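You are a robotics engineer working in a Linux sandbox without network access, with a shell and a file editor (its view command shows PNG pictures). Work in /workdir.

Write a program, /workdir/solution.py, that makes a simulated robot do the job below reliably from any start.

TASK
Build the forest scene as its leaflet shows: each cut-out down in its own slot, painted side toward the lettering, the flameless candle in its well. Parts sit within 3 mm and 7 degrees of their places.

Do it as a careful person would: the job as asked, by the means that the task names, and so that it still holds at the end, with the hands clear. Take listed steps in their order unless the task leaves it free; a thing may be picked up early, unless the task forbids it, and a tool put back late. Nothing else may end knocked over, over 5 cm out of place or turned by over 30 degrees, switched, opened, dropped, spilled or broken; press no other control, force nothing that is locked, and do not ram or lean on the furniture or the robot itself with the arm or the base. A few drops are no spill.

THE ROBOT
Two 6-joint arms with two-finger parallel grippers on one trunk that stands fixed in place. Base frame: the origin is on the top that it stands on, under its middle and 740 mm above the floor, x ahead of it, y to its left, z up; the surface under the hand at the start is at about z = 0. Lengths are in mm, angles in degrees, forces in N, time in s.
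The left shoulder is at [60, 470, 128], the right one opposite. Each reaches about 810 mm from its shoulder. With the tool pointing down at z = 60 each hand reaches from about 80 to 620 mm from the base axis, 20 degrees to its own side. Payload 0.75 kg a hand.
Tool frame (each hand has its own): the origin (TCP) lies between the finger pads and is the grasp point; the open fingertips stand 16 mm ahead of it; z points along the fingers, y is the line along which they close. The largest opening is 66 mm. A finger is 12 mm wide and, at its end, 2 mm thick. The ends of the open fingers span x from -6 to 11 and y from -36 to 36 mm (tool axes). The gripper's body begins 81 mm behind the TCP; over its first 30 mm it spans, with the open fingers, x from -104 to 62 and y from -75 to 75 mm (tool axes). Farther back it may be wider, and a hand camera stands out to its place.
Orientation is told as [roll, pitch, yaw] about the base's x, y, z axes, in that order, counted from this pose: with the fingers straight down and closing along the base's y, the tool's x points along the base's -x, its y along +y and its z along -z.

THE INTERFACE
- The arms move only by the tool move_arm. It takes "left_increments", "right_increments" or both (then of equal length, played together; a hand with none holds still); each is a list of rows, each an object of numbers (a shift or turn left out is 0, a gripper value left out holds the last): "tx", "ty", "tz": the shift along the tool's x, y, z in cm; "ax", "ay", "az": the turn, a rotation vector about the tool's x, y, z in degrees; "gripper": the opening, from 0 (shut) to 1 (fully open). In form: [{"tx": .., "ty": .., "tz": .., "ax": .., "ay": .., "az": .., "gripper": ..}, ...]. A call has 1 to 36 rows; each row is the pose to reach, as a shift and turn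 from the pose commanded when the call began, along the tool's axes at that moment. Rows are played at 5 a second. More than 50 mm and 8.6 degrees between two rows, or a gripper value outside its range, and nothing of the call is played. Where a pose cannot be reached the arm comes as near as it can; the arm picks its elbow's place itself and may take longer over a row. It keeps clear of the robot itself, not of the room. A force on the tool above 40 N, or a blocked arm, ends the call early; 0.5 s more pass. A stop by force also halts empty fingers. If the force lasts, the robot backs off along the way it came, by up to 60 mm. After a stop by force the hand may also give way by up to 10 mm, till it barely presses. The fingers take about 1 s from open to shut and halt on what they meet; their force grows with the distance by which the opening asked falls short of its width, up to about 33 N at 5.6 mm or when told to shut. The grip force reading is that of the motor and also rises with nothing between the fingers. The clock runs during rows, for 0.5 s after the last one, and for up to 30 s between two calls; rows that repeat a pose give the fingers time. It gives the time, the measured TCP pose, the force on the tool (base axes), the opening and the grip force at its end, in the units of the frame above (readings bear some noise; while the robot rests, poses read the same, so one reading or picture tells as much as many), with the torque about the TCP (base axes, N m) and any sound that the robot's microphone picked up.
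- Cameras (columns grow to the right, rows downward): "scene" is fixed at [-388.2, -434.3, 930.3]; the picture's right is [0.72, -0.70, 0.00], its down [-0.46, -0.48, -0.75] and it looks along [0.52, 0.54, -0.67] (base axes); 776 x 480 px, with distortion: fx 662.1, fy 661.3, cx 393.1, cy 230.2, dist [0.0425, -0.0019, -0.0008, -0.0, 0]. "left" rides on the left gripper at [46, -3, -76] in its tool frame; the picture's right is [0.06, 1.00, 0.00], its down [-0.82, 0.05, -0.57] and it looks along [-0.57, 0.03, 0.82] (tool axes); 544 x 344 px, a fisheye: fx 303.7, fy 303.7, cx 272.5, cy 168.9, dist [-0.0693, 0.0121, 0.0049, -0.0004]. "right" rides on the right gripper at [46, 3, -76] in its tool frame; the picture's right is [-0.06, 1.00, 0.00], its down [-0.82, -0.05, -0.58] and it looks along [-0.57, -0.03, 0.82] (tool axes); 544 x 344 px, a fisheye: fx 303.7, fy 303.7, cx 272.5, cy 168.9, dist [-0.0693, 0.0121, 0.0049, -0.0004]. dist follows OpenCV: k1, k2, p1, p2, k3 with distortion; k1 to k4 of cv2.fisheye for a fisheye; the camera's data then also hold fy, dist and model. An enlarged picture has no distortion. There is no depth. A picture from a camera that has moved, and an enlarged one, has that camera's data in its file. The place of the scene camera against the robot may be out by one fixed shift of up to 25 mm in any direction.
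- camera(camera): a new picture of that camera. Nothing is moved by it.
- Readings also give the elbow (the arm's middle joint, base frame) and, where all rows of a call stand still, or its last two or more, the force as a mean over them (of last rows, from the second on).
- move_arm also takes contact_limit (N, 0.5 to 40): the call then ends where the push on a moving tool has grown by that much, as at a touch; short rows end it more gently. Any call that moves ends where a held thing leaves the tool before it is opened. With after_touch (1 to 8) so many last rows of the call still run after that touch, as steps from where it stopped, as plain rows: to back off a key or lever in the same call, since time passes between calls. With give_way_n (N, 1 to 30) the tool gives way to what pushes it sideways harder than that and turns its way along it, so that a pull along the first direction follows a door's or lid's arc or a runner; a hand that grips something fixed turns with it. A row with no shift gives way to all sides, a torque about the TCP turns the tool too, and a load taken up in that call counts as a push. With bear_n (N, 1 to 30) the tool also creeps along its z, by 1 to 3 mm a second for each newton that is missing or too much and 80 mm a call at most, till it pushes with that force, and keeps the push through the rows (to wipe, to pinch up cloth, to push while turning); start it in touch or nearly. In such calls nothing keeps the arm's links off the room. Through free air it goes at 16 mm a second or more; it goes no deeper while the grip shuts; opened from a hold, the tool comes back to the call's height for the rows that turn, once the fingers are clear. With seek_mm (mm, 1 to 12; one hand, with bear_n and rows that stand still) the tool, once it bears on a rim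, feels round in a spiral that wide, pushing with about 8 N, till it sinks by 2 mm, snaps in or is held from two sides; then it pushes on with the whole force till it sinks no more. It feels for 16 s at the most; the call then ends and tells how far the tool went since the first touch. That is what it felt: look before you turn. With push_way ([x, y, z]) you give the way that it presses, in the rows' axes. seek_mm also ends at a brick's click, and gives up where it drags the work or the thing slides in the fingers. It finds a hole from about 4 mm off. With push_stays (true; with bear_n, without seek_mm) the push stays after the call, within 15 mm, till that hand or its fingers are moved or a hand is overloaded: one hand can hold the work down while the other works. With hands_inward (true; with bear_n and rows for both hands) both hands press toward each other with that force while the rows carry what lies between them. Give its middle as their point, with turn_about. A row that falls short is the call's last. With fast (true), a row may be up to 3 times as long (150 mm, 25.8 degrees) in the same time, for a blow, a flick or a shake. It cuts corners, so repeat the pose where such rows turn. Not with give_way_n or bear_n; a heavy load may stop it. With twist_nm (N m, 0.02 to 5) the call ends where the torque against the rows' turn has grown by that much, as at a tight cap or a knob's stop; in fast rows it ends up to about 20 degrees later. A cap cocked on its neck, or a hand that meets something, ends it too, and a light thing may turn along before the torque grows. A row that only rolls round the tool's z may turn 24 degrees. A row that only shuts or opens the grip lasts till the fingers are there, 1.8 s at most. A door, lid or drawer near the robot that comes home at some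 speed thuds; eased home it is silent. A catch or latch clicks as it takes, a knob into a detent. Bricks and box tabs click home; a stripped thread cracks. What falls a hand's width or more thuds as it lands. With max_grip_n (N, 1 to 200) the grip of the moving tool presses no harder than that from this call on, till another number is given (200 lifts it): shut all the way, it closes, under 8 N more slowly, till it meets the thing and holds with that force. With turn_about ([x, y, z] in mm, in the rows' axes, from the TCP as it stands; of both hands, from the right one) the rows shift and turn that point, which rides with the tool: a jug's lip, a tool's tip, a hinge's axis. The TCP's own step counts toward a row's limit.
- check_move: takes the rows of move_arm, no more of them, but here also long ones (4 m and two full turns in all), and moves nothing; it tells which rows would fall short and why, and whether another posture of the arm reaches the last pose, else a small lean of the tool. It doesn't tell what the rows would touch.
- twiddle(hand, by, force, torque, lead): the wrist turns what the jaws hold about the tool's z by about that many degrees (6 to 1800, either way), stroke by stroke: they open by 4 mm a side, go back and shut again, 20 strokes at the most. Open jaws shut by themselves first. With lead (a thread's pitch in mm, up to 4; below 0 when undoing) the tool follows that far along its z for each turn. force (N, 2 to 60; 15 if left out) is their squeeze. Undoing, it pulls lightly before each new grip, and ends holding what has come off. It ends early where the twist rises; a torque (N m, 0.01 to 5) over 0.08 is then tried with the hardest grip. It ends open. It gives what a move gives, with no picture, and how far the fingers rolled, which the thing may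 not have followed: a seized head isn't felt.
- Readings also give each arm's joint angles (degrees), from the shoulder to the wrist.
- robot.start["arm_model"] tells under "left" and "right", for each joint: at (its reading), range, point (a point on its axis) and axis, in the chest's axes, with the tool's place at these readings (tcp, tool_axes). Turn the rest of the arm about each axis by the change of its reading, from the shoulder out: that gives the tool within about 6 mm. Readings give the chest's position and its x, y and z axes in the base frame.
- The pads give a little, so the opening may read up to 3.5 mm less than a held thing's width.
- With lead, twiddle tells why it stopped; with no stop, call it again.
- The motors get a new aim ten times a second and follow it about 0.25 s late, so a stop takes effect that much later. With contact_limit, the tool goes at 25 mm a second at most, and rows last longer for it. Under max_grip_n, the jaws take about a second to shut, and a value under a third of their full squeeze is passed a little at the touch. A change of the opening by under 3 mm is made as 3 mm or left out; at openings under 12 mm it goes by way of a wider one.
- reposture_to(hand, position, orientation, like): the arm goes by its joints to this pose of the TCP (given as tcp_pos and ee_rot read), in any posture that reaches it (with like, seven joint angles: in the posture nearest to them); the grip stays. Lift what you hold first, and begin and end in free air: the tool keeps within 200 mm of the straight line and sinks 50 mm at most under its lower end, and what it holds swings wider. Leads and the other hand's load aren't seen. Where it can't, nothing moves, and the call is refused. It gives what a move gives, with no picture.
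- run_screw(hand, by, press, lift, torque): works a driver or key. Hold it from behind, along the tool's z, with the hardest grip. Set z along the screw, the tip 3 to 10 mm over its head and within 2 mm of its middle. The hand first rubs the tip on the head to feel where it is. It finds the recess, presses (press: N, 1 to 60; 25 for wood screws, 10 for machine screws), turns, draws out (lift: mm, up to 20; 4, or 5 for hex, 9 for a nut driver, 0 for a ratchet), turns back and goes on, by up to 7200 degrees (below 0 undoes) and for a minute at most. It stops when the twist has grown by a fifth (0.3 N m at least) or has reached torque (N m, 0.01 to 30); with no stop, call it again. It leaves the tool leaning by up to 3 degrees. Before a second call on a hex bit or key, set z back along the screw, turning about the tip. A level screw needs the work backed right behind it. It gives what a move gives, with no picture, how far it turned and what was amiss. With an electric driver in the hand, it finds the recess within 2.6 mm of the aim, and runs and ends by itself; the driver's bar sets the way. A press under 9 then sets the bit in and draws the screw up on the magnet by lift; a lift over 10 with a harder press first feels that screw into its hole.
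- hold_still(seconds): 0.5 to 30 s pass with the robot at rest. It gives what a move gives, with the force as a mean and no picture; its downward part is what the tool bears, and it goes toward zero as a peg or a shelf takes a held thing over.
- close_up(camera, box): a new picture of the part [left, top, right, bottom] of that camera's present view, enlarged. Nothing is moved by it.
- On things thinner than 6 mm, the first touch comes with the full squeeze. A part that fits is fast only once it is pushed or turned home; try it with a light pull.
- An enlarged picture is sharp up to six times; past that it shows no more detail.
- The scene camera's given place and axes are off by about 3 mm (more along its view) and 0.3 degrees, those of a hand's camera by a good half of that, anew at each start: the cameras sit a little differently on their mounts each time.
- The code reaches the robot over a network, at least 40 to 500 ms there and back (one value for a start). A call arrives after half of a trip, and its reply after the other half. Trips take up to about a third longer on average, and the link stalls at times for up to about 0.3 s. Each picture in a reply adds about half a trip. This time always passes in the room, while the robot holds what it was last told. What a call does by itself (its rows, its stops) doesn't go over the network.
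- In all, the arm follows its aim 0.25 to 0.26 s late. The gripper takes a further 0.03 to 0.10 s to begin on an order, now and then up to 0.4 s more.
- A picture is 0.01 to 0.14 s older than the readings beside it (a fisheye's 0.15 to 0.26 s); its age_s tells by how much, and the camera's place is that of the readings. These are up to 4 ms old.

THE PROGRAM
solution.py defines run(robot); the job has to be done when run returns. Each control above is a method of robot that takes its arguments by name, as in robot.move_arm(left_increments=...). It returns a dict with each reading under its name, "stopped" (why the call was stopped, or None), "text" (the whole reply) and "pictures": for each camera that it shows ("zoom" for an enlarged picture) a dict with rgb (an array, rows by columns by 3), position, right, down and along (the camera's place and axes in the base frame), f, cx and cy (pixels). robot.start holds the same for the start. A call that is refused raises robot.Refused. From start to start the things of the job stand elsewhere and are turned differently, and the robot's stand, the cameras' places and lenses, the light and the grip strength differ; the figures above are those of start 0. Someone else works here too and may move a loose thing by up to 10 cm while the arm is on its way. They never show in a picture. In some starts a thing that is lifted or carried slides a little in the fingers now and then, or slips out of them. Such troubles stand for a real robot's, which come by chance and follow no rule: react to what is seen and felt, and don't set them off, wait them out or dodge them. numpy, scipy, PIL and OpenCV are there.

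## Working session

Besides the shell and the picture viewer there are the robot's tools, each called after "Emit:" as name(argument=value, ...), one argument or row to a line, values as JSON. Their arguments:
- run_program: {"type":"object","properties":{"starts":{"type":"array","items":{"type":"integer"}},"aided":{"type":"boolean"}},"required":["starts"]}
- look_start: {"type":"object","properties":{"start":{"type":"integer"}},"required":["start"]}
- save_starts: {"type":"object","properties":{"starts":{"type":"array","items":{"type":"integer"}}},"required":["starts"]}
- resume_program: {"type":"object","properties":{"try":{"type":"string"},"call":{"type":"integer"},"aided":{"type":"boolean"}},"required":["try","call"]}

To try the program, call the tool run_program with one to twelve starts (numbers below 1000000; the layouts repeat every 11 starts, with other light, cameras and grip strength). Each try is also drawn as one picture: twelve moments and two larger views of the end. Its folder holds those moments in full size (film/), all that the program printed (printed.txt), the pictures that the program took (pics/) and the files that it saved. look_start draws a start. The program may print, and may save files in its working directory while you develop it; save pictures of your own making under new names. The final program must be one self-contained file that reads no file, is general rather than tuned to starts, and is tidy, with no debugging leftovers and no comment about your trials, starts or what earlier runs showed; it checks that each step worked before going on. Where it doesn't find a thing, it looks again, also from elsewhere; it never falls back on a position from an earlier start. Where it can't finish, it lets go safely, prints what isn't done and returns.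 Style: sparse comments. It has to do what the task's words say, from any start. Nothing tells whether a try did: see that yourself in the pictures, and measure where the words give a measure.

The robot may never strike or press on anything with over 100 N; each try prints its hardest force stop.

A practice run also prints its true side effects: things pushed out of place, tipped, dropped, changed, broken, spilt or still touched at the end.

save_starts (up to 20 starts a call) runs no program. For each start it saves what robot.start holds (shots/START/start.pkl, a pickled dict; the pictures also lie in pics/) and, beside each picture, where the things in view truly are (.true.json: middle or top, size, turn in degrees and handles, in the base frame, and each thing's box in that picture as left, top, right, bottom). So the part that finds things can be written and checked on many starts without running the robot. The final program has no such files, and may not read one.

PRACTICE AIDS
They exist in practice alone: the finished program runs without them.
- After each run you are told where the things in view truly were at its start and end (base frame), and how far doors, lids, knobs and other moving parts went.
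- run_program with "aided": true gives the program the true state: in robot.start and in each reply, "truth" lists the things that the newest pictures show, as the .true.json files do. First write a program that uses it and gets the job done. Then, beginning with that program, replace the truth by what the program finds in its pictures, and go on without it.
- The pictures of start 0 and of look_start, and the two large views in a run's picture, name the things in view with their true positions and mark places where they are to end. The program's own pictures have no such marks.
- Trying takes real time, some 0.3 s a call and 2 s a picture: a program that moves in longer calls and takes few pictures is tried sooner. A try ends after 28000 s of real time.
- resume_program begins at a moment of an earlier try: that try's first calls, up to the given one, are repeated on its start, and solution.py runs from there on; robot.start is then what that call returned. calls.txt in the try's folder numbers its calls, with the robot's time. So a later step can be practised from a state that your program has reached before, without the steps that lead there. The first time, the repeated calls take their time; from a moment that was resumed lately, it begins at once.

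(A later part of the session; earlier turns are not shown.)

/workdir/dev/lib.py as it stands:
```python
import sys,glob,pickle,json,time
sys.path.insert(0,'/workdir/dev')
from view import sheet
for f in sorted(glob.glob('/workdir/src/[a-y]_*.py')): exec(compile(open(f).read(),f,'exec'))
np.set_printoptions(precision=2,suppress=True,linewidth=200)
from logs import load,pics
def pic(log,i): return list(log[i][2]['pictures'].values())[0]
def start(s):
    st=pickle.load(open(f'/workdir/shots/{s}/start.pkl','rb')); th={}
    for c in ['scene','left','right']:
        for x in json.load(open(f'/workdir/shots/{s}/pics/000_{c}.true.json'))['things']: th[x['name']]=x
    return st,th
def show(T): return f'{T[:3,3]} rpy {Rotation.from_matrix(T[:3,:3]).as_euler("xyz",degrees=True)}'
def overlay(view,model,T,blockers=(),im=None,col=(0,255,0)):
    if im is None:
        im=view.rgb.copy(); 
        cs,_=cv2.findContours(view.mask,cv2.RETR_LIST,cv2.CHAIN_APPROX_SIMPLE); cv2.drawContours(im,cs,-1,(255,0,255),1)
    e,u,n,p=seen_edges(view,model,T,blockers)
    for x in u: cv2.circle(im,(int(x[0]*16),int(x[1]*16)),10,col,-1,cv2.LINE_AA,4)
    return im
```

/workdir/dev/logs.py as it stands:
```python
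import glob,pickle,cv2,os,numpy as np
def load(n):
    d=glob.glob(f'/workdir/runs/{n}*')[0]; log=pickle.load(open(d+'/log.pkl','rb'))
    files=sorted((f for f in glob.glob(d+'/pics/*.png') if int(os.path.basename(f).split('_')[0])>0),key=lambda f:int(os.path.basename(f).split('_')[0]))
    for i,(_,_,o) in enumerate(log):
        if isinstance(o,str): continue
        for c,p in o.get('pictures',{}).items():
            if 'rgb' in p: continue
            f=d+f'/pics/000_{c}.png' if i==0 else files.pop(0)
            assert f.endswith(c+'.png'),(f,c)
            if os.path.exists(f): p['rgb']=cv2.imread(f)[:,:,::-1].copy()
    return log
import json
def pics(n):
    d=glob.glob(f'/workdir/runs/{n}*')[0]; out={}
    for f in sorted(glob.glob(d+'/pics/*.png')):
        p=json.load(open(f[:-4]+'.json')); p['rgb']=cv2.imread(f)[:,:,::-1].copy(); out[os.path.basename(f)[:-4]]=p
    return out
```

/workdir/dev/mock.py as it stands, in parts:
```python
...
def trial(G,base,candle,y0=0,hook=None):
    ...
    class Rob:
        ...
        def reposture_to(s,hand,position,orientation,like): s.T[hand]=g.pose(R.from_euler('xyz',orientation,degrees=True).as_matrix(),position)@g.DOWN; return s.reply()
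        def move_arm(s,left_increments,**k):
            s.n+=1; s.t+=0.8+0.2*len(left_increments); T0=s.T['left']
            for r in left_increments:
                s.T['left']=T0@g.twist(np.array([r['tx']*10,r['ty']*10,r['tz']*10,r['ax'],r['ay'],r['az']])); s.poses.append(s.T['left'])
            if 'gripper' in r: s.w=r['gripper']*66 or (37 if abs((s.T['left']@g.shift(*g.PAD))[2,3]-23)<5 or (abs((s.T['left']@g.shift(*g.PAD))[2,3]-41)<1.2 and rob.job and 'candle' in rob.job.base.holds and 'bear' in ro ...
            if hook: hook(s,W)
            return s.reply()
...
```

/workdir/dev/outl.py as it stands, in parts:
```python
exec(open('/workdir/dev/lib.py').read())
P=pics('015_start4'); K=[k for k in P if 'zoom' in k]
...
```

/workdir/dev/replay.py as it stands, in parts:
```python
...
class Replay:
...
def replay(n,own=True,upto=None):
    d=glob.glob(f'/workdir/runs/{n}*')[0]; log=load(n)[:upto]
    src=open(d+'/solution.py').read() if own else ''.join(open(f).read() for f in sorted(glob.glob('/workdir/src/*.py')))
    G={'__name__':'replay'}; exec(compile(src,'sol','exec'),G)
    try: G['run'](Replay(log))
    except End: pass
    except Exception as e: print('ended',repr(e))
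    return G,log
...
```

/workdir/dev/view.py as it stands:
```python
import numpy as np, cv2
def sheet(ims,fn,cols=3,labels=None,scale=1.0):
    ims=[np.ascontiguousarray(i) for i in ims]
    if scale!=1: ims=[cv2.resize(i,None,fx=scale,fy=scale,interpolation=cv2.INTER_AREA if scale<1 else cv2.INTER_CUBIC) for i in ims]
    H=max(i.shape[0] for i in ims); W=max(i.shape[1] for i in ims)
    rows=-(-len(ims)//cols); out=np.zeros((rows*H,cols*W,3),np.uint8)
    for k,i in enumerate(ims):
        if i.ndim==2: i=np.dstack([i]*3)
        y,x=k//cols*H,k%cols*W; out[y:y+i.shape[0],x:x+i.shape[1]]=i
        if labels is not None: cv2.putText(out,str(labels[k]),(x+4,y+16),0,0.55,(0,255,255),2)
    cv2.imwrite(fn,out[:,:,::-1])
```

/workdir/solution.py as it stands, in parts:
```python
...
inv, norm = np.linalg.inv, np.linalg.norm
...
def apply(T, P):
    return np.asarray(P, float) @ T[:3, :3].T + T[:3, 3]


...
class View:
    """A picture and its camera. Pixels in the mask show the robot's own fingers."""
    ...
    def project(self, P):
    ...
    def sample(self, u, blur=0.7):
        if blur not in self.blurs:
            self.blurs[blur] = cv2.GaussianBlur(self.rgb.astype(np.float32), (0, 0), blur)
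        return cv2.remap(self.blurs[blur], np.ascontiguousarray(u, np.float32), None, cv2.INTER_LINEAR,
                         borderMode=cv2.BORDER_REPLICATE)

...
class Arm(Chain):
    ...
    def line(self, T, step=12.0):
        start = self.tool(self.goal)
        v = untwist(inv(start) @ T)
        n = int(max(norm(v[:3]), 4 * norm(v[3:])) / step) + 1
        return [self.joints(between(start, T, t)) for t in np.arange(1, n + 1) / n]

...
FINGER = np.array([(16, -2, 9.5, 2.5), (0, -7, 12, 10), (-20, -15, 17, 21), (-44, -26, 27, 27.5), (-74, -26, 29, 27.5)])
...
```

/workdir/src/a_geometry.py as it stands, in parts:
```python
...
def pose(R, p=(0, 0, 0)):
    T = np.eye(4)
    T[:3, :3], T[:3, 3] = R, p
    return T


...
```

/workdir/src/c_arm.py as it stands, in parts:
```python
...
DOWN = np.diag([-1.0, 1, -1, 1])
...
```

```bash
cd /workdir; grep -v '^   fit' runs/018_start9/debug.txt | cut -c1-200; cat runs/018_start9/calls.txt | tail -20; grep 'fit\[' runs/018_start7/debug.txt | awk 'NR%7==0' | cut -c1-170 | head -30
```

```text
[21] offset [ -0.00  -0.26  -0.17   5.83  -0.07   0.43] ['[278.72 -62.51  16.00] [  0.00   0.00 -88.17]'] F [9, -21, 6] 
[23] offset [  0.00  -0.19  -0.35   6.00   0.17  -0.14] ['[136.76 138.62  30.00] [  0.00   0.00  81.97]', '[276.73 -62.82  16.00] [  0.00   0.00 -88.77]'] F [6, -12, 4] 
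[25] offset [ -0.00   0.01  -0.57   5.98   0.10  -1.39] ['[136.44 139.20  30.00] [  0.00   0.00  80.72]', '[276.32 -65.05  16.00] [  0.00   0.00 -89.99]'] F [0, 12, -8] 
[27] offset [  0.00  -0.07  -0.47   6.06   0.22  -1.62] ['[135.20 140.37  30.00] [  0.00   0.00  80.49]', '[289.91 336.20  16.00] [  0.00   0.00 -90.05]', '[274.91 -64.27  16.00] [  0.00   0.00 -90.24
[27] ==== mountain grasp [  3.50   0.00  92.00] [  0.00   0.00   0.00] cpu 0.2 F [10, -7, 8] 
[34] rack hold [ -0.13   0.07  -0.99  -0.26   0.08   0.04] F [3, -1, 9] 
[36] hold [  0.00  -1.15  -0.00   0.10   0.00   0.18] free [ -2.90  -1.52  -0.79   0.10   2.26   0.27] [  2.37   0.85   1.04   0.38   0.99   0.52] F [1, 0, -11] 
[37] !! stopped in row 8 (left hand): the held thing left the tool; the commanded pose is now the measured one ['stopped in row 8 (left hand): the held thing left the tool; the commanded pose is now t
cpu 13.779313841
18 41.2 s move_arm
19 41.5 s camera
20 45.2 s move_arm
21 45.3 s camera
22 49.8 s move_arm
23 49.9 s camera
24 55.3 s move_arm
25 55.4 s camera
26 60.4 s move_arm
27 60.6 s camera
28 66.0 s move_arm
29 66.2 s camera
30 68.3 s move_arm
31 68.5 s camera
32 69.8 s move_arm
33 71.7 s move_arm
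34 71.8 s camera
35 74.2 s move_arm
36 74.3 s close_up
37 77.1 s move_arm
   fit[3] base     share 0.99 len 1548 moved [  0.05  -0.09   0.08  -0.00  -0.01  -0.01] at [195.12 192.62  29.99] [ -0.07   0.16 -52.91]
   fit[3] model    share 0.88 len 1576 moved [  0.11  -0.09   0.07  -0.01   0.03   0.05] at [281.47 389.39  15.67] [  0.03   0.04 -90.29]
   fit[3] model    share 0.54 len 1876 moved [ -2.14   0.66  -1.34   0.10   0.07  -0.11] at [277.43 375.39  24.39] [ -0.07  -0.13 -89.98]
   fit[5] model    share 0.49 len  772 moved [  0.02  -0.54  -1.03  -0.96  -0.69  -0.59] at [194.80 231.64   4.38] [  0.92  -7.53 -142.16]
   fit[7] model    share 0.71 len 1865 moved [  0.30   0.28  -0.37   0.04  -0.04   0.06] at [298.87   4.94  13.75] [  2.45   1.15 -90.58]
   fit[9] model    share 0.78 len 1562 moved [  0.13  -0.01  -0.07  -0.04   0.03  -0.01] at [299.26   4.38  14.17] [  2.33   1.41 -90.05]
   fit[11] base     share 0.87 len 1884 moved [ -0.03   0.02   0.36   0.14   0.04  -0.01] at [198.50 199.86  30.07] [  0.04  -0.11 -53.29]
   fit[13] base     share 0.84 len 1901 moved [ -0.12  -0.05   0.47  -0.03   0.03  -0.00] at [197.36 199.40  30.22] [ -0.31   0.04 -53.52]
   fit[15] model    share 0.53 len 1500 moved [  0.07   0.88  -1.30   0.66   0.14  -0.86] at [283.97 394.64  13.80] [  5.13   0.06 -90.44]
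   fit[17] model    share 0.46 len 1060 moved [ -0.08  -0.50   0.40  -0.31  -0.14  -0.07] at [188.92 213.98  23.21] [  0.09  -0.67 -143.05]
   fit[19] model    share 0.44 len 1279 moved [  0.16   0.36   0.16  -0.41   0.15   0.21] at [335.48 150.16  11.12] [ -5.72   0.39 -179.97]
   fit[21] model    share 0.61 len 1318 moved [  0.02   0.21  -0.88   0.12  -0.63  -0.15] at [282.39 395.63  17.23] [  3.68  -1.17 -89.12]
   fit[23] model    share 0.57 len  909 moved [  0.01  -0.61   1.05  -0.01   0.25   0.09] at [274.77 399.36  26.30] [ -0.47   1.80 -91.74]
   fit[25] model    share 0.54 len 1371 moved [  0.01  -0.03   0.02   0.01  -0.07   0.00] at [285.41  -3.83  12.46] [  1.32   2.52  89.86]
   fit[27] model    share 0.54 len 1138 moved [ -0.58  -0.76  -0.79  -1.89   2.81  -0.18] at [282.23 -22.74   9.71] [ -0.24  13.13 -87.22]
   fit[29] model    share 0.39 len 1212 moved [ -0.42   0.06  -1.93  -0.16   0.85  -0.27] at [341.33 -156.73  25.77] [  2.30   2.48 178.52]
```

View /workdir/runs/018_start9/film.png

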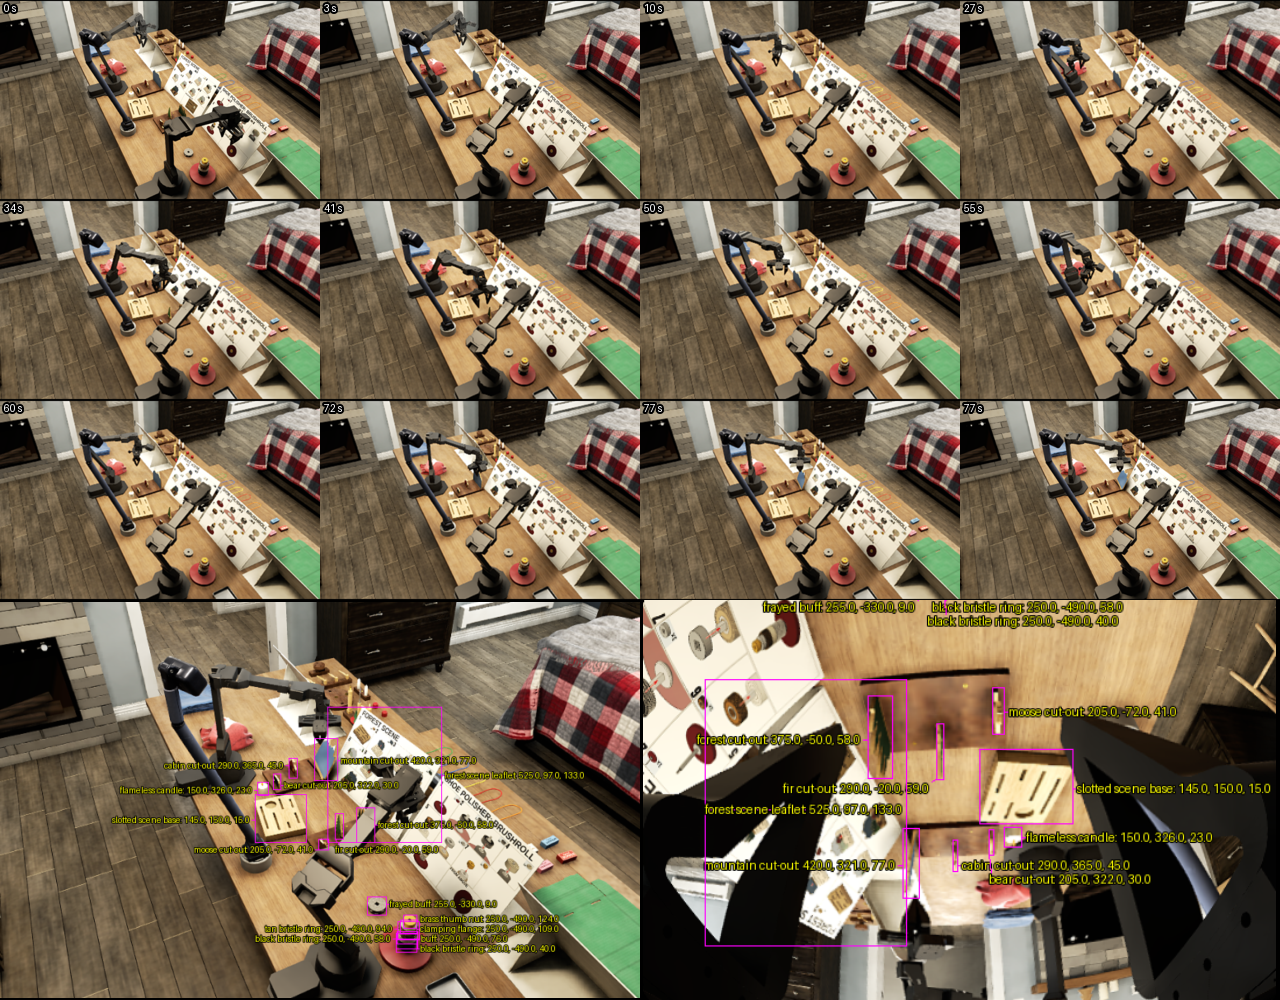

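```bash
cd /workdir && cat > /tmp/a.py <<'E'
exec(open('/workdir/dev/lib.py').read())
log=load('018_start9')
for i in (33,35,37):
    n,k,o=log[i]; print(i,o['text'][:420].replace('\n',' | '))
    print([ (x['name'],x['centre'],x['yaw'],x['tilt']) for x in o.get('truth',[]) if 'mountain' in x['name']])
print([{a:round(b,1) for a,b in r.items()} for r in log[37][1]['left_increments'][:10]])
ims=[pic(log,36)['rgb'],pic(log,34)['rgb']]
l7=load('018_start7'); ims+=[pic(l7,15)['rgb'],pic(l7,21)['rgb']]
l10=load('018_start10'); ims+=[pic(l10,len(l10)-2)['rgb'],pic(l10,len(l10)-1)['rgb']]
sheet(ims,'/tmp/s.png',3)
E
python3 /tmp/a.py; tail -5 runs/018_start10/debug.txt | cut -c1-200
```

```text
33 time_s: 71.7 | left_tcp_pos: [383.7, 350.3, 105.9] | left_ee_rot: [3.1, 5.4, -90.2] | left_ft_force: [2.9, -1.2, 8.7] | left_mean force: [0.08, 0.8, 5.99] | left_moment: [0.07, 0.29, -0.08] | left_width: 5.7 | left_grip_force: 21.0 | left_joint angles: [23.9, 1.6, 0.0, 112.4, -6.8, 65.5, -63.7] | left_elbow: [121.9, 442.0, 425.9] | right_tcp_pos: [257.9, -330.1, 354.9] | right_ee_rot: [1.7, -19.3, 86.8] | right_ft_force: [3.8, 0.8, -5.7] | ri
[('mountain cut-out', [379.0, 350.0, 77.0], -90.0, 3)]
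35 time_s: 74.2 | left_tcp_pos: [383.5, 350.6, 135.4] | left_ee_rot: [2.8, 5.8, -89.6] | left_ft_force: [1.2, -0.2, -10.8] | left_mean force: [0.94, 0.15, -10.24] | left_moment: [-0.23, -0.38, 0.0] | left_width: 5.1 | left_grip_force: 20.9 | left_joint angles: [24.0, -0.1, 0.0, 108.4, -6.8, 71.7, -63.7] | left_elbow: [114.0, 446.0, 428.0] | right_tcp_pos: [257.9, -330.1, 354.9] | right_ee_rot: [1.7, -19.3, 86.8] | right_ft_force: [3.5, 1.4, -4
[('mountain cut-out', [380.0, 350.0, 106.0], -89.0, 1)]
37 time_s: 77.1 | left_tcp_pos: [376.1, 294.2, 180.4] | left_ee_rot: [1.2, 6.5, -115.0] | left_ft_force: [-1.3, 1.2, -0.4] | left_moment: [-0.13, -0.01, -0.02] | left_width: 0.0 | left_grip_force: 16.9 | left_joint angles: [32.7, 0.8, 0.0, 98.4, -6.8, 80.5, -81.3] | left_elbow: [113.9, 435.0, 427.0] | right_tcp_pos: [257.9, -330.1, 354.9] | right_ee_rot: [1.7, -19.3, 86.8] | right_ft_force: [0.5, -1.6, 0.0] | right_moment: [-0.02, 0.18, 0.11] | 
[('mountain cut-out', [401.0, 325.0, 85.0], -101.0, 16)]
[{'tx': 0.0, 'ty': 0.0, 'tz': -0.1, 'ax': -0.1, 'ay': -0.1, 'az': -0.0}, {'tx': -0.7, 'ty': 0.0, 'tz': 0.4, 'ax': 1.4, 'ay': 0.5, 'az': 3.4}, {'tx': -1.4, 'ty': 0.0, 'tz': -0.2, 'ax': 1.4, 'ay': 0.4, 'az': 6.5}, {'tx': -2.1, 'ty': -0.0, 'tz': -0.8, 'ax': 1.3, 'ay': 0.3, 'az': 9.9}, {'tx': -2.9, 'ty': -0.1, 'tz': -1.5, 'ax': 1.2, 'ay': 0.3, 'az': 13.7}, {'tx': -3.8, 'ty': -0.2, 'tz': -2.3, 'ax': 1.1, 'ay': 0.1, 'az': 17.8}, {'tx': -4.7, 'ty': -0.3, 'tz': -3.2, 'ax': 1.0, 'ay': 0.0, 'az': 22.4}, {'tx': -5.7, 'ty': -0.6, 'tz': -4.2, 'ax': 0.9, 'ay': -0.1, 'az': 27.3}, {'tx': -6.7, 'ty': -0.9, 'tz': -5.2, 'ax': 0.8, 'ay': -0.2, 'az': 32.6}, {'tx': -7.8, 'ty': -1.3, 'tz': -6.4, 'ax': 0.7, 'ay': -0.4, 'az': 38.2}]
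   fit[230] moose    share 0.99 len  158 moved [ -0.32   0.78   0.04  -0.59   0.20  -0.67] at [221.38 172.70 187.15] [ -0.10  11.08 117.52]
   fit[230] moose    share 0.98 len  158 moved [ -0.00   0.78   0.00  -0.56  -0.00  -0.63] at [221.23 172.97 187.05] [ -0.06  10.88 117.56]
[230] hold [ -0.00   0.78   0.00  -0.56  -0.00  -0.63] free [ -0.32   0.78   0.04  -0.59   0.20  -0.67] [  0.31   0.20   0.66   0.20   0.34   0.44] F [8, -10, 7] 
   fit[230] base     share 0.00 len    0 moved [  0.00   0.00   0.00   0.00   0.00   0.00] at [157.50 180.43  30.00] [  0.00   0.00 117.77]
cpu 15.029165927
```

View /tmp/s.png

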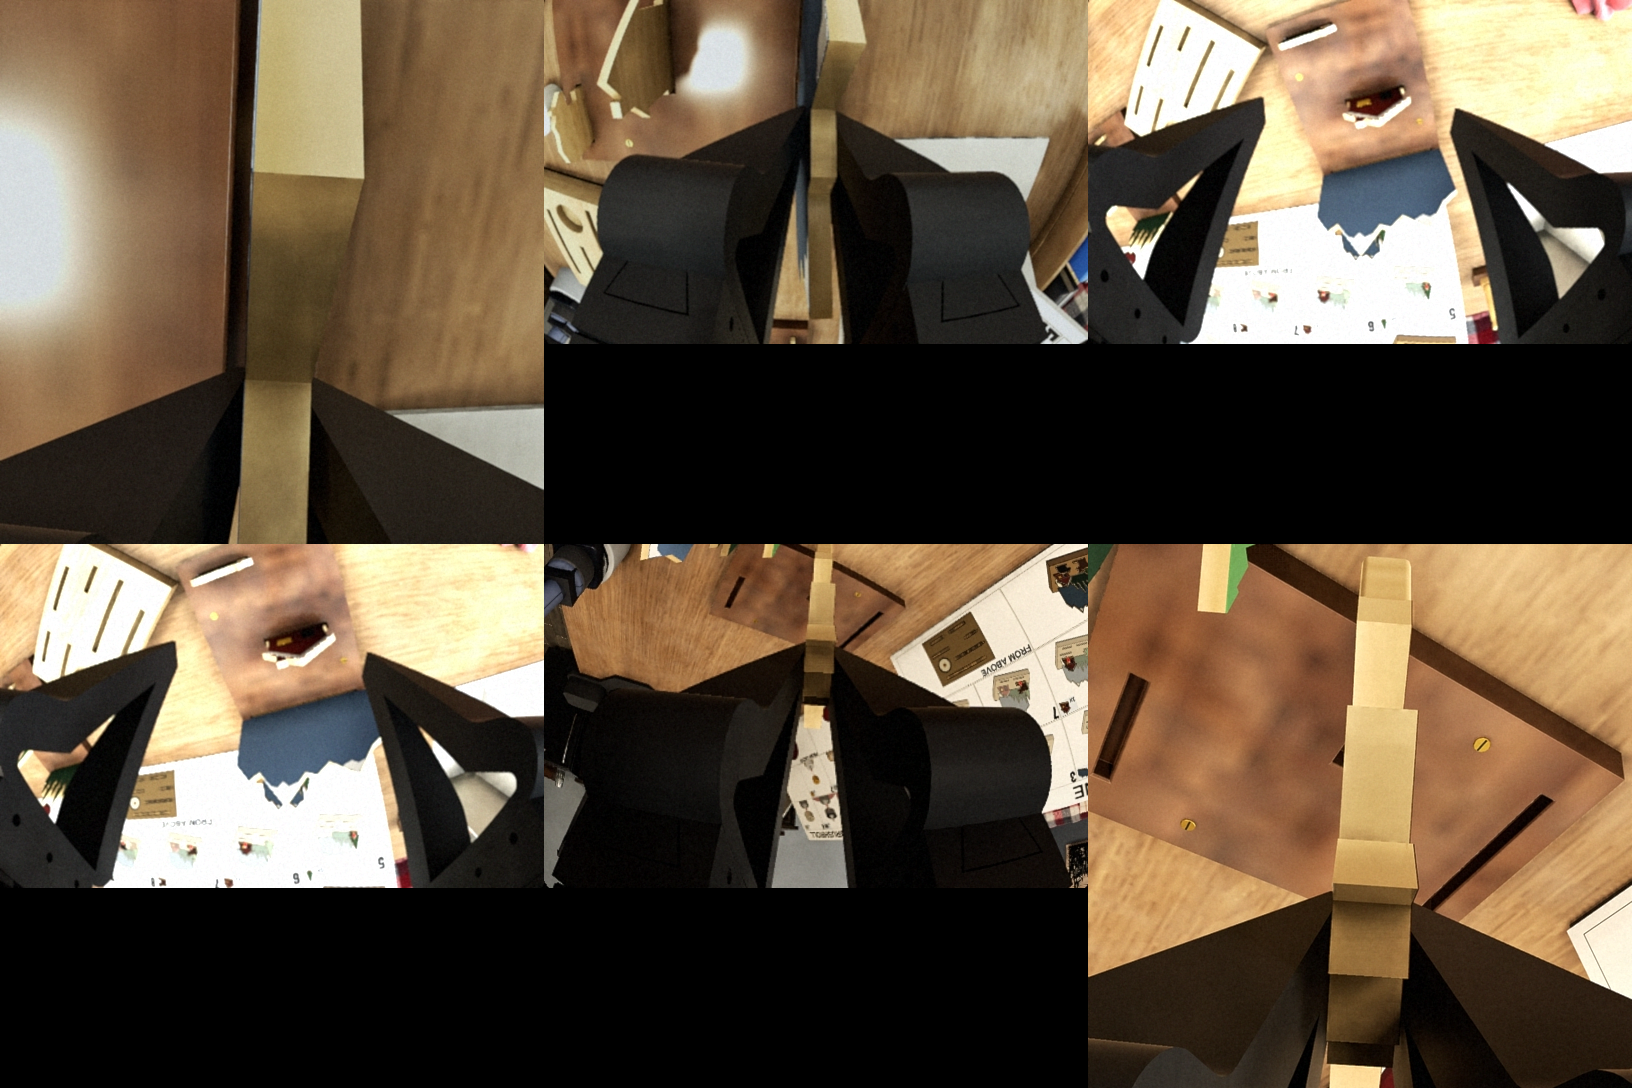

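```bash
cd /workdir && grep -h 'station seen' runs/018_start{2,8,10}/debug.txt | cut -c1-120; cat > /tmp/a.py <<'E'
exec(open('/workdir/dev/lib.py').read())
ims=[]
for n in ('018_start2','018_start8','018_start10'):
    log=load(n)
    idx=[i for i,(a,k,o) in enumerate(log) if a=='close_up' and k['camera']=='right'][1::2]
    ims+=[pic(log,i)['rgb'] for i in (idx[:5] if n!='018_start2' else idx[1:6])]
sheet(ims,'/tmp/s.png',5,scale=0.6)
E
python3 /tmp/a.py
```

```text
[25] station seen 0.9590582992920095 [  6.76   4.28   2.55  -0.44  -0.50  -0.72] F [-9, 12, -13] T -115 -2 foot 169 tilt
[97] station seen 0.9440982077771258 [  5.19   4.76   4.63   0.56  -0.45   0.01] F [11, -14, 9] T -77 34 foot 149 tilt 2
[134] station seen 0.9028757508257687 [  6.72   0.63   0.26   2.44  -0.57  -0.61] F [10, -15, 9] T -53 70 foot 184 tilt 
[174] station seen 0.9289577267848464 [  9.58   1.68  -1.22   1.49  -0.54  -1.50] F [-8, 13, -12] T -154 69 foot 191 til
[212] station seen 0.886068321973554 [  6.36   2.69  -0.90  -0.40  -0.28  -0.97] F [10, -15, 10] T -67 106 foot 205 tilt
[250] station seen 0.9492295163551305 [  8.75   2.75   1.41  -1.21  -0.59  -0.95] F [-8, 13, -12] T -159 105 foot 215 ti
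[27] station seen 0.9479858930073172 [-10.48  -4.87   3.62  -0.67  -0.02  -2.10] F [-4, 8, -6] T -85 -64 foot 163 tilt 0
[103] station seen 0.9223282034287565 [-10.60  -2.53  -1.17   1.29   0.04  -1.50] F [-7, 12, -11] T -47 -25 foot 150 til
[140] station seen 0.9022065003920304 [-10.15  -6.12   2.96   1.98  -0.02  -2.08] F [8, -12, 5] T -23 8 foot 181 tilt 1 
[183] station seen 0.9380003586366094 [-12.96  -8.48   7.40   0.71   0.24  -2.79] F [-8, 12, -10] T -129 8 foot 191 tilt
[226] station seen 0.9268580083689804 [-10.22  -5.35   5.38  -1.50   2.44  -2.39] F [8, -14, 10] T -38 50 foot 202 tilt 
[267] station seen 0.9234216391613641 [-14.53  -6.43   3.00  -0.71   0.04  -2.47] F [-6, 11, -9] T -132 40 foot 215 tilt
[25] station seen 0.9412005631385996 [ 24.26   0.08  38.27  -4.38   0.93   2.18] F [-7, 12, -11] T -67 -160 foot 168 til
[105] station seen 0.9156353565021731 [  9.12  -0.96  42.17  -4.05   0.84   1.24] F [11, -14, 8] T -27 -107 foot 157 til
[143] station seen 0.8620290405703916 [ 21.28  -7.67  34.98  -0.49   0.83   2.10] F [10, -15, 8] T -3 -83 foot 181 tilt 
[181] station seen 0.9228198250662298 [ 31.73  -1.48  28.09  -1.46   1.15   1.95] F [-9, 14, -12] T -114 -79 foot 190 ti
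[227] station seen 0.8643355763096189 [ 32.05  -0.43  27.54  -3.82   0.89   3.45] F [11, -16, 11] T -27 -43 foot 199 til
```

View /tmp/s.png

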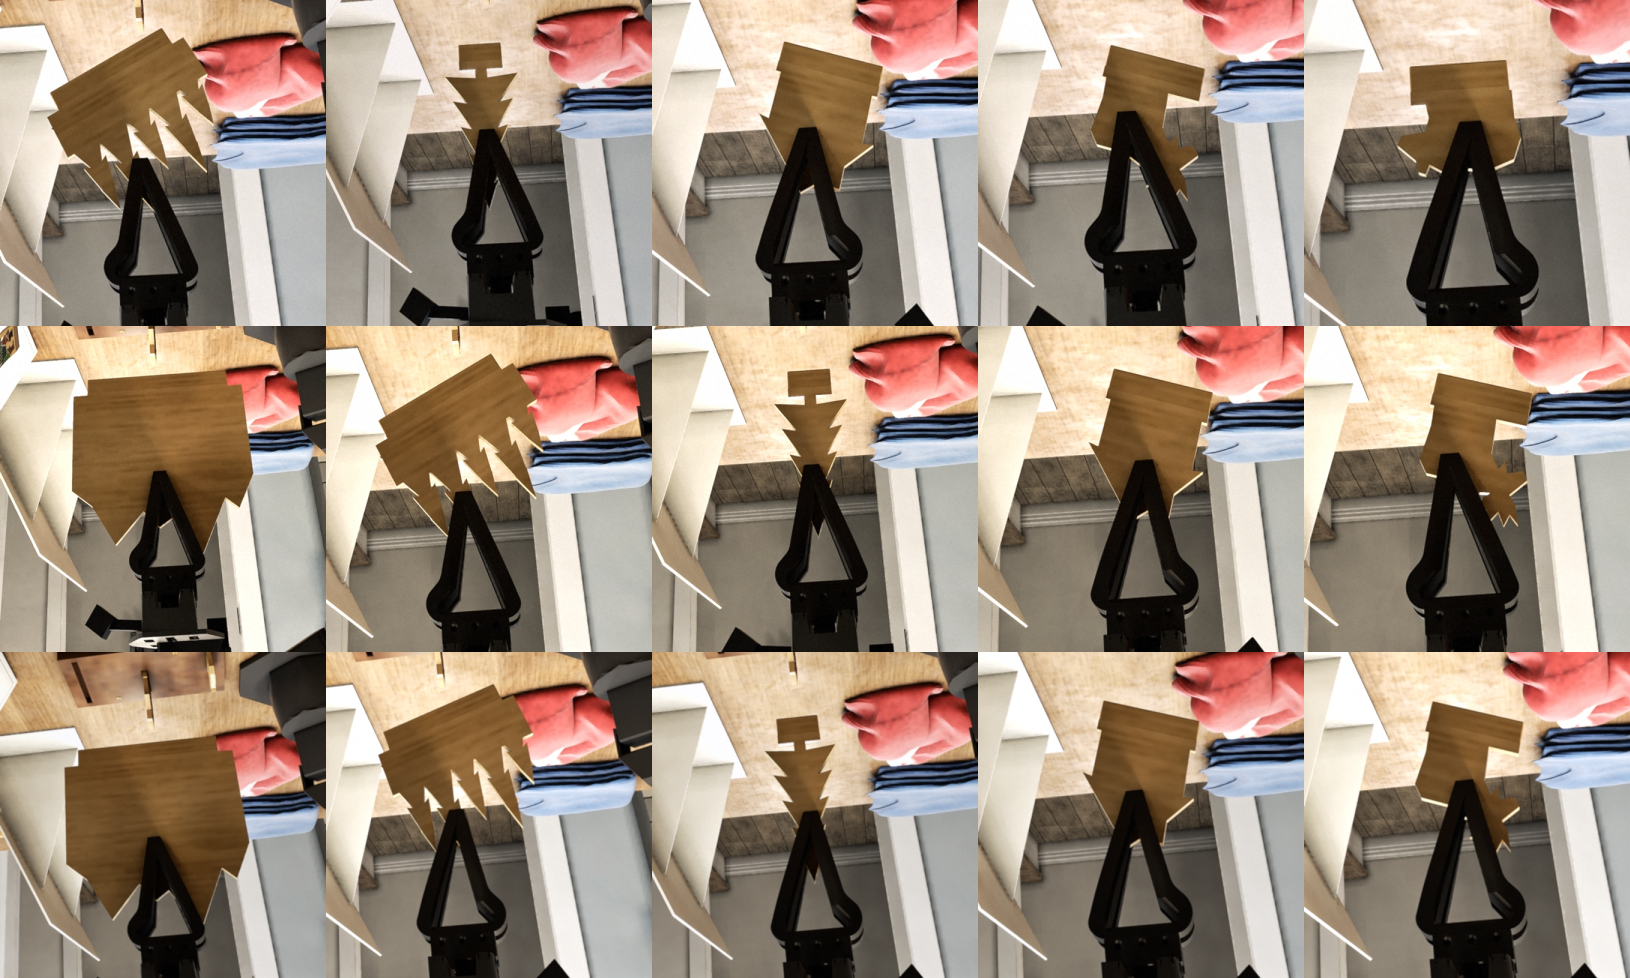

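```bash
cd /workdir && cat > /tmp/a.py <<'E'
import sys,pickle; sys.path.insert(0,'/workdir/dev')
from replay import *
data=[]
for n in ('018_start2','018_start8','018_start10'):
    d=glob.glob(f'/workdir/runs/{n}*')[0]; log=load(n)
    G={'__name__':'replay'}; exec(compile(open(d+'/solution.py').read(),'sol','exec'),G)
    old=G['Job'].inspect
    def ins(self,old=old,G=G,n=n):
        old(self); f=G['DBG']['fits'][-3]
        data.append(dict(run=n,name=self.held,hold=self.hold,pic=f[4][0].data,Tcam=f[4][0].T,T=f[1].T,tool=self.arm.T,width=self.arm.width))
    G['Job'].inspect=ins
    try: G['run'](Replay(log))
    except (End,Exception) as e: print(repr(e))
pickle.dump(data,open('/tmp/station.pkl','wb')); print(len(data))
E
python3 /tmp/a.py; cat > /tmp/b.py <<'E'
exec(open('/workdir/dev/lib.py').read())
data=pickle.load(open('/tmp/station.pkl','rb'))
ims=[]
for d in data:
    v=View(d['pic']); v.T=d['Tcam']; tool=d['T']@inv(d['hold']); side=np.sign(apply(inv(tool),v.eye)[1])
    x,z=np.meshgrid(np.arange(-32,34,0.2),np.arange(-50,24,0.2))
    y=side*(3+np.interp(-z,-FINGER[:,0],FINGER[:,3]))
    im=v.sample(v.project(apply(tool,np.stack([x,y,z],-1)))).clip(0,255)
    im=(255*(im/255)**0.6).astype(np.uint8)
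    for k in range(-30,31,10): cv2.line(im,(int((k+32)*5),0),(int((k+32)*5),400),(0,255,255) if k else (255,0,0),1)
    for k in range(-50,21,10): cv2.line(im,(0,int((k+50)*5)),(400,int((k+50)*5)),(0,255,255) if k else (255,0,0),1)
    ims.append(im)
sheet(ims,'/tmp/s.png',6,[d['run'][-2:]+d['name'] for d in data],scale=0.8)
E
python3 /tmp/b.py
```

```text
Trouble('the base is not where it was')
17
```

View /tmp/s.png

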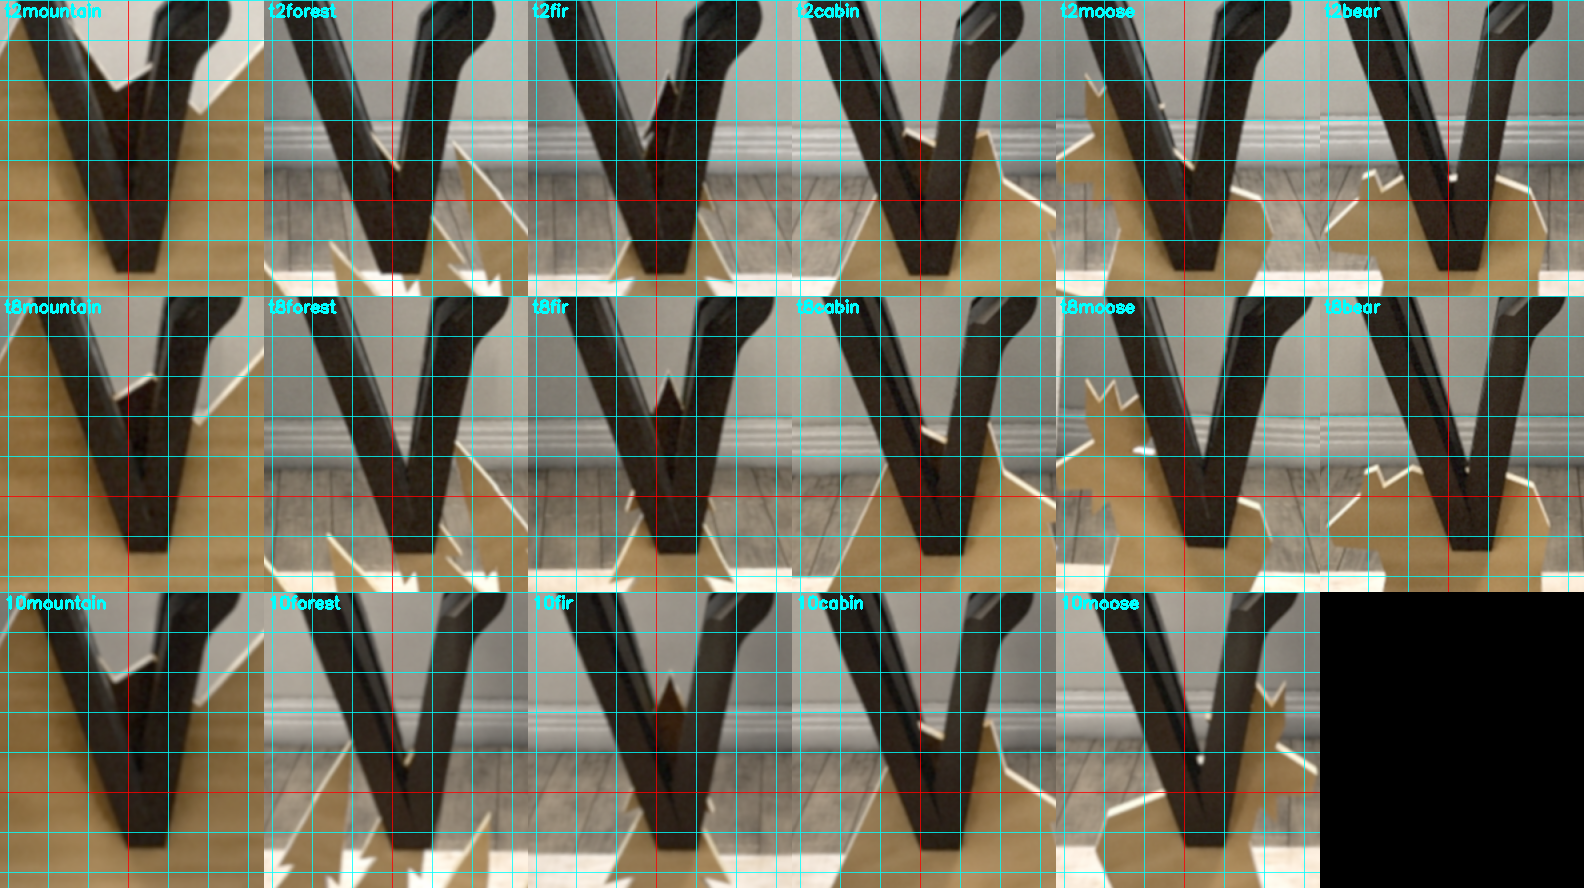

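```bash
cd /workdir && cat > /tmp/b.py <<'E'
exec(open('/workdir/dev/lib.py').read())
mount=pose(Rotation.from_euler("xyz", (-35.12, -0.03, 86.54), degrees=True).as_matrix(),(46.65, -3.43, -76.9))
ims=[]; acc={1:[], -1:[]}
for s in range(20):
    st,_=start(s); v=View(st['pictures']['left'])
    tool=pose(Rotation.from_euler("xyz", st["left_ee_rot"], degrees=True).as_matrix(), st["left_tcp_pos"]) @ DOWN
    M=inv(tool)@v.T
    if s<11: print(s,show(M),st['left_width'],round(v.data['f'],1),v.data['cx'],v.data['cy'])
    v.T=mount
    for side in (-1,1):
        x,z=np.meshgrid(np.arange(-32,34,0.2),np.arange(-50,24,0.2))
        im=v.sample(v.project(np.stack([x,0*x+side*33,z],-1))).clip(0,255)
        im=(255*(im/255)**0.5); acc[side].append(im.copy()); im=im.astype(np.uint8)
        if s in (2,8,10,5): ims.append(im)
ims+=[np.mean(acc[k],0).astype(np.uint8) for k in (-1,1)]
for im in ims:
    for k in range(-30,31,10): cv2.line(im,(int((k+32)*5),0),(int((k+32)*5),400),(0,255,255) if k else (255,0,0),1)
    for k in range(-50,21,10): cv2.line(im,(0,int((k+50)*5)),(400,int((k+50)*5)),(0,255,255) if k else (255,0,0),1)
sheet(ims,'/tmp/s.png',4)
E
python3 /tmp/b.py
```

```text
0 [ 46.8   -3.2  -76.77] rpy [-35.11  -0.05  86.46] 66.0 303.7 272.5 168.9
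1 [ 46.67  -3.51 -77.11] rpy [-35.03   0.03  86.49] 66.1 303.7 272.5 168.9
2 [ 46.73  -3.41 -76.99] rpy [-35.17  -0.09  86.66] 65.9 303.7 272.5 168.9
3 [ 46.54  -3.63 -77.19] rpy [-35.12  -0.02  86.62] 66.0 303.7 272.5 168.9
4 [ 46.43  -3.51 -77.29] rpy [-35.04  -0.06  86.51] 66.0 303.7 272.5 168.9
5 [ 46.75  -3.45 -77.19] rpy [-35.05   0.1   86.58] 66.0 303.7 272.5 168.9
6 [ 46.44  -3.43 -76.89] rpy [-35.05   0.06  86.51] 66.0 303.7 272.5 168.9
7 [ 46.9   -3.3  -77.06] rpy [-35.09   0.04  86.59] 66.0 303.7 272.5 168.9
8 [ 46.77  -3.43 -76.81] rpy [-35.06  -0.06  86.57] 65.9 303.7 272.5 168.9
9 [ 46.67  -3.31 -76.99] rpy [-35.2   -0.01  86.55] 65.9 303.7 272.5 168.9
10 [ 46.57  -3.11 -76.81] rpy [-35.01   0.06  86.64] 66.0 303.7 272.5 168.9
```

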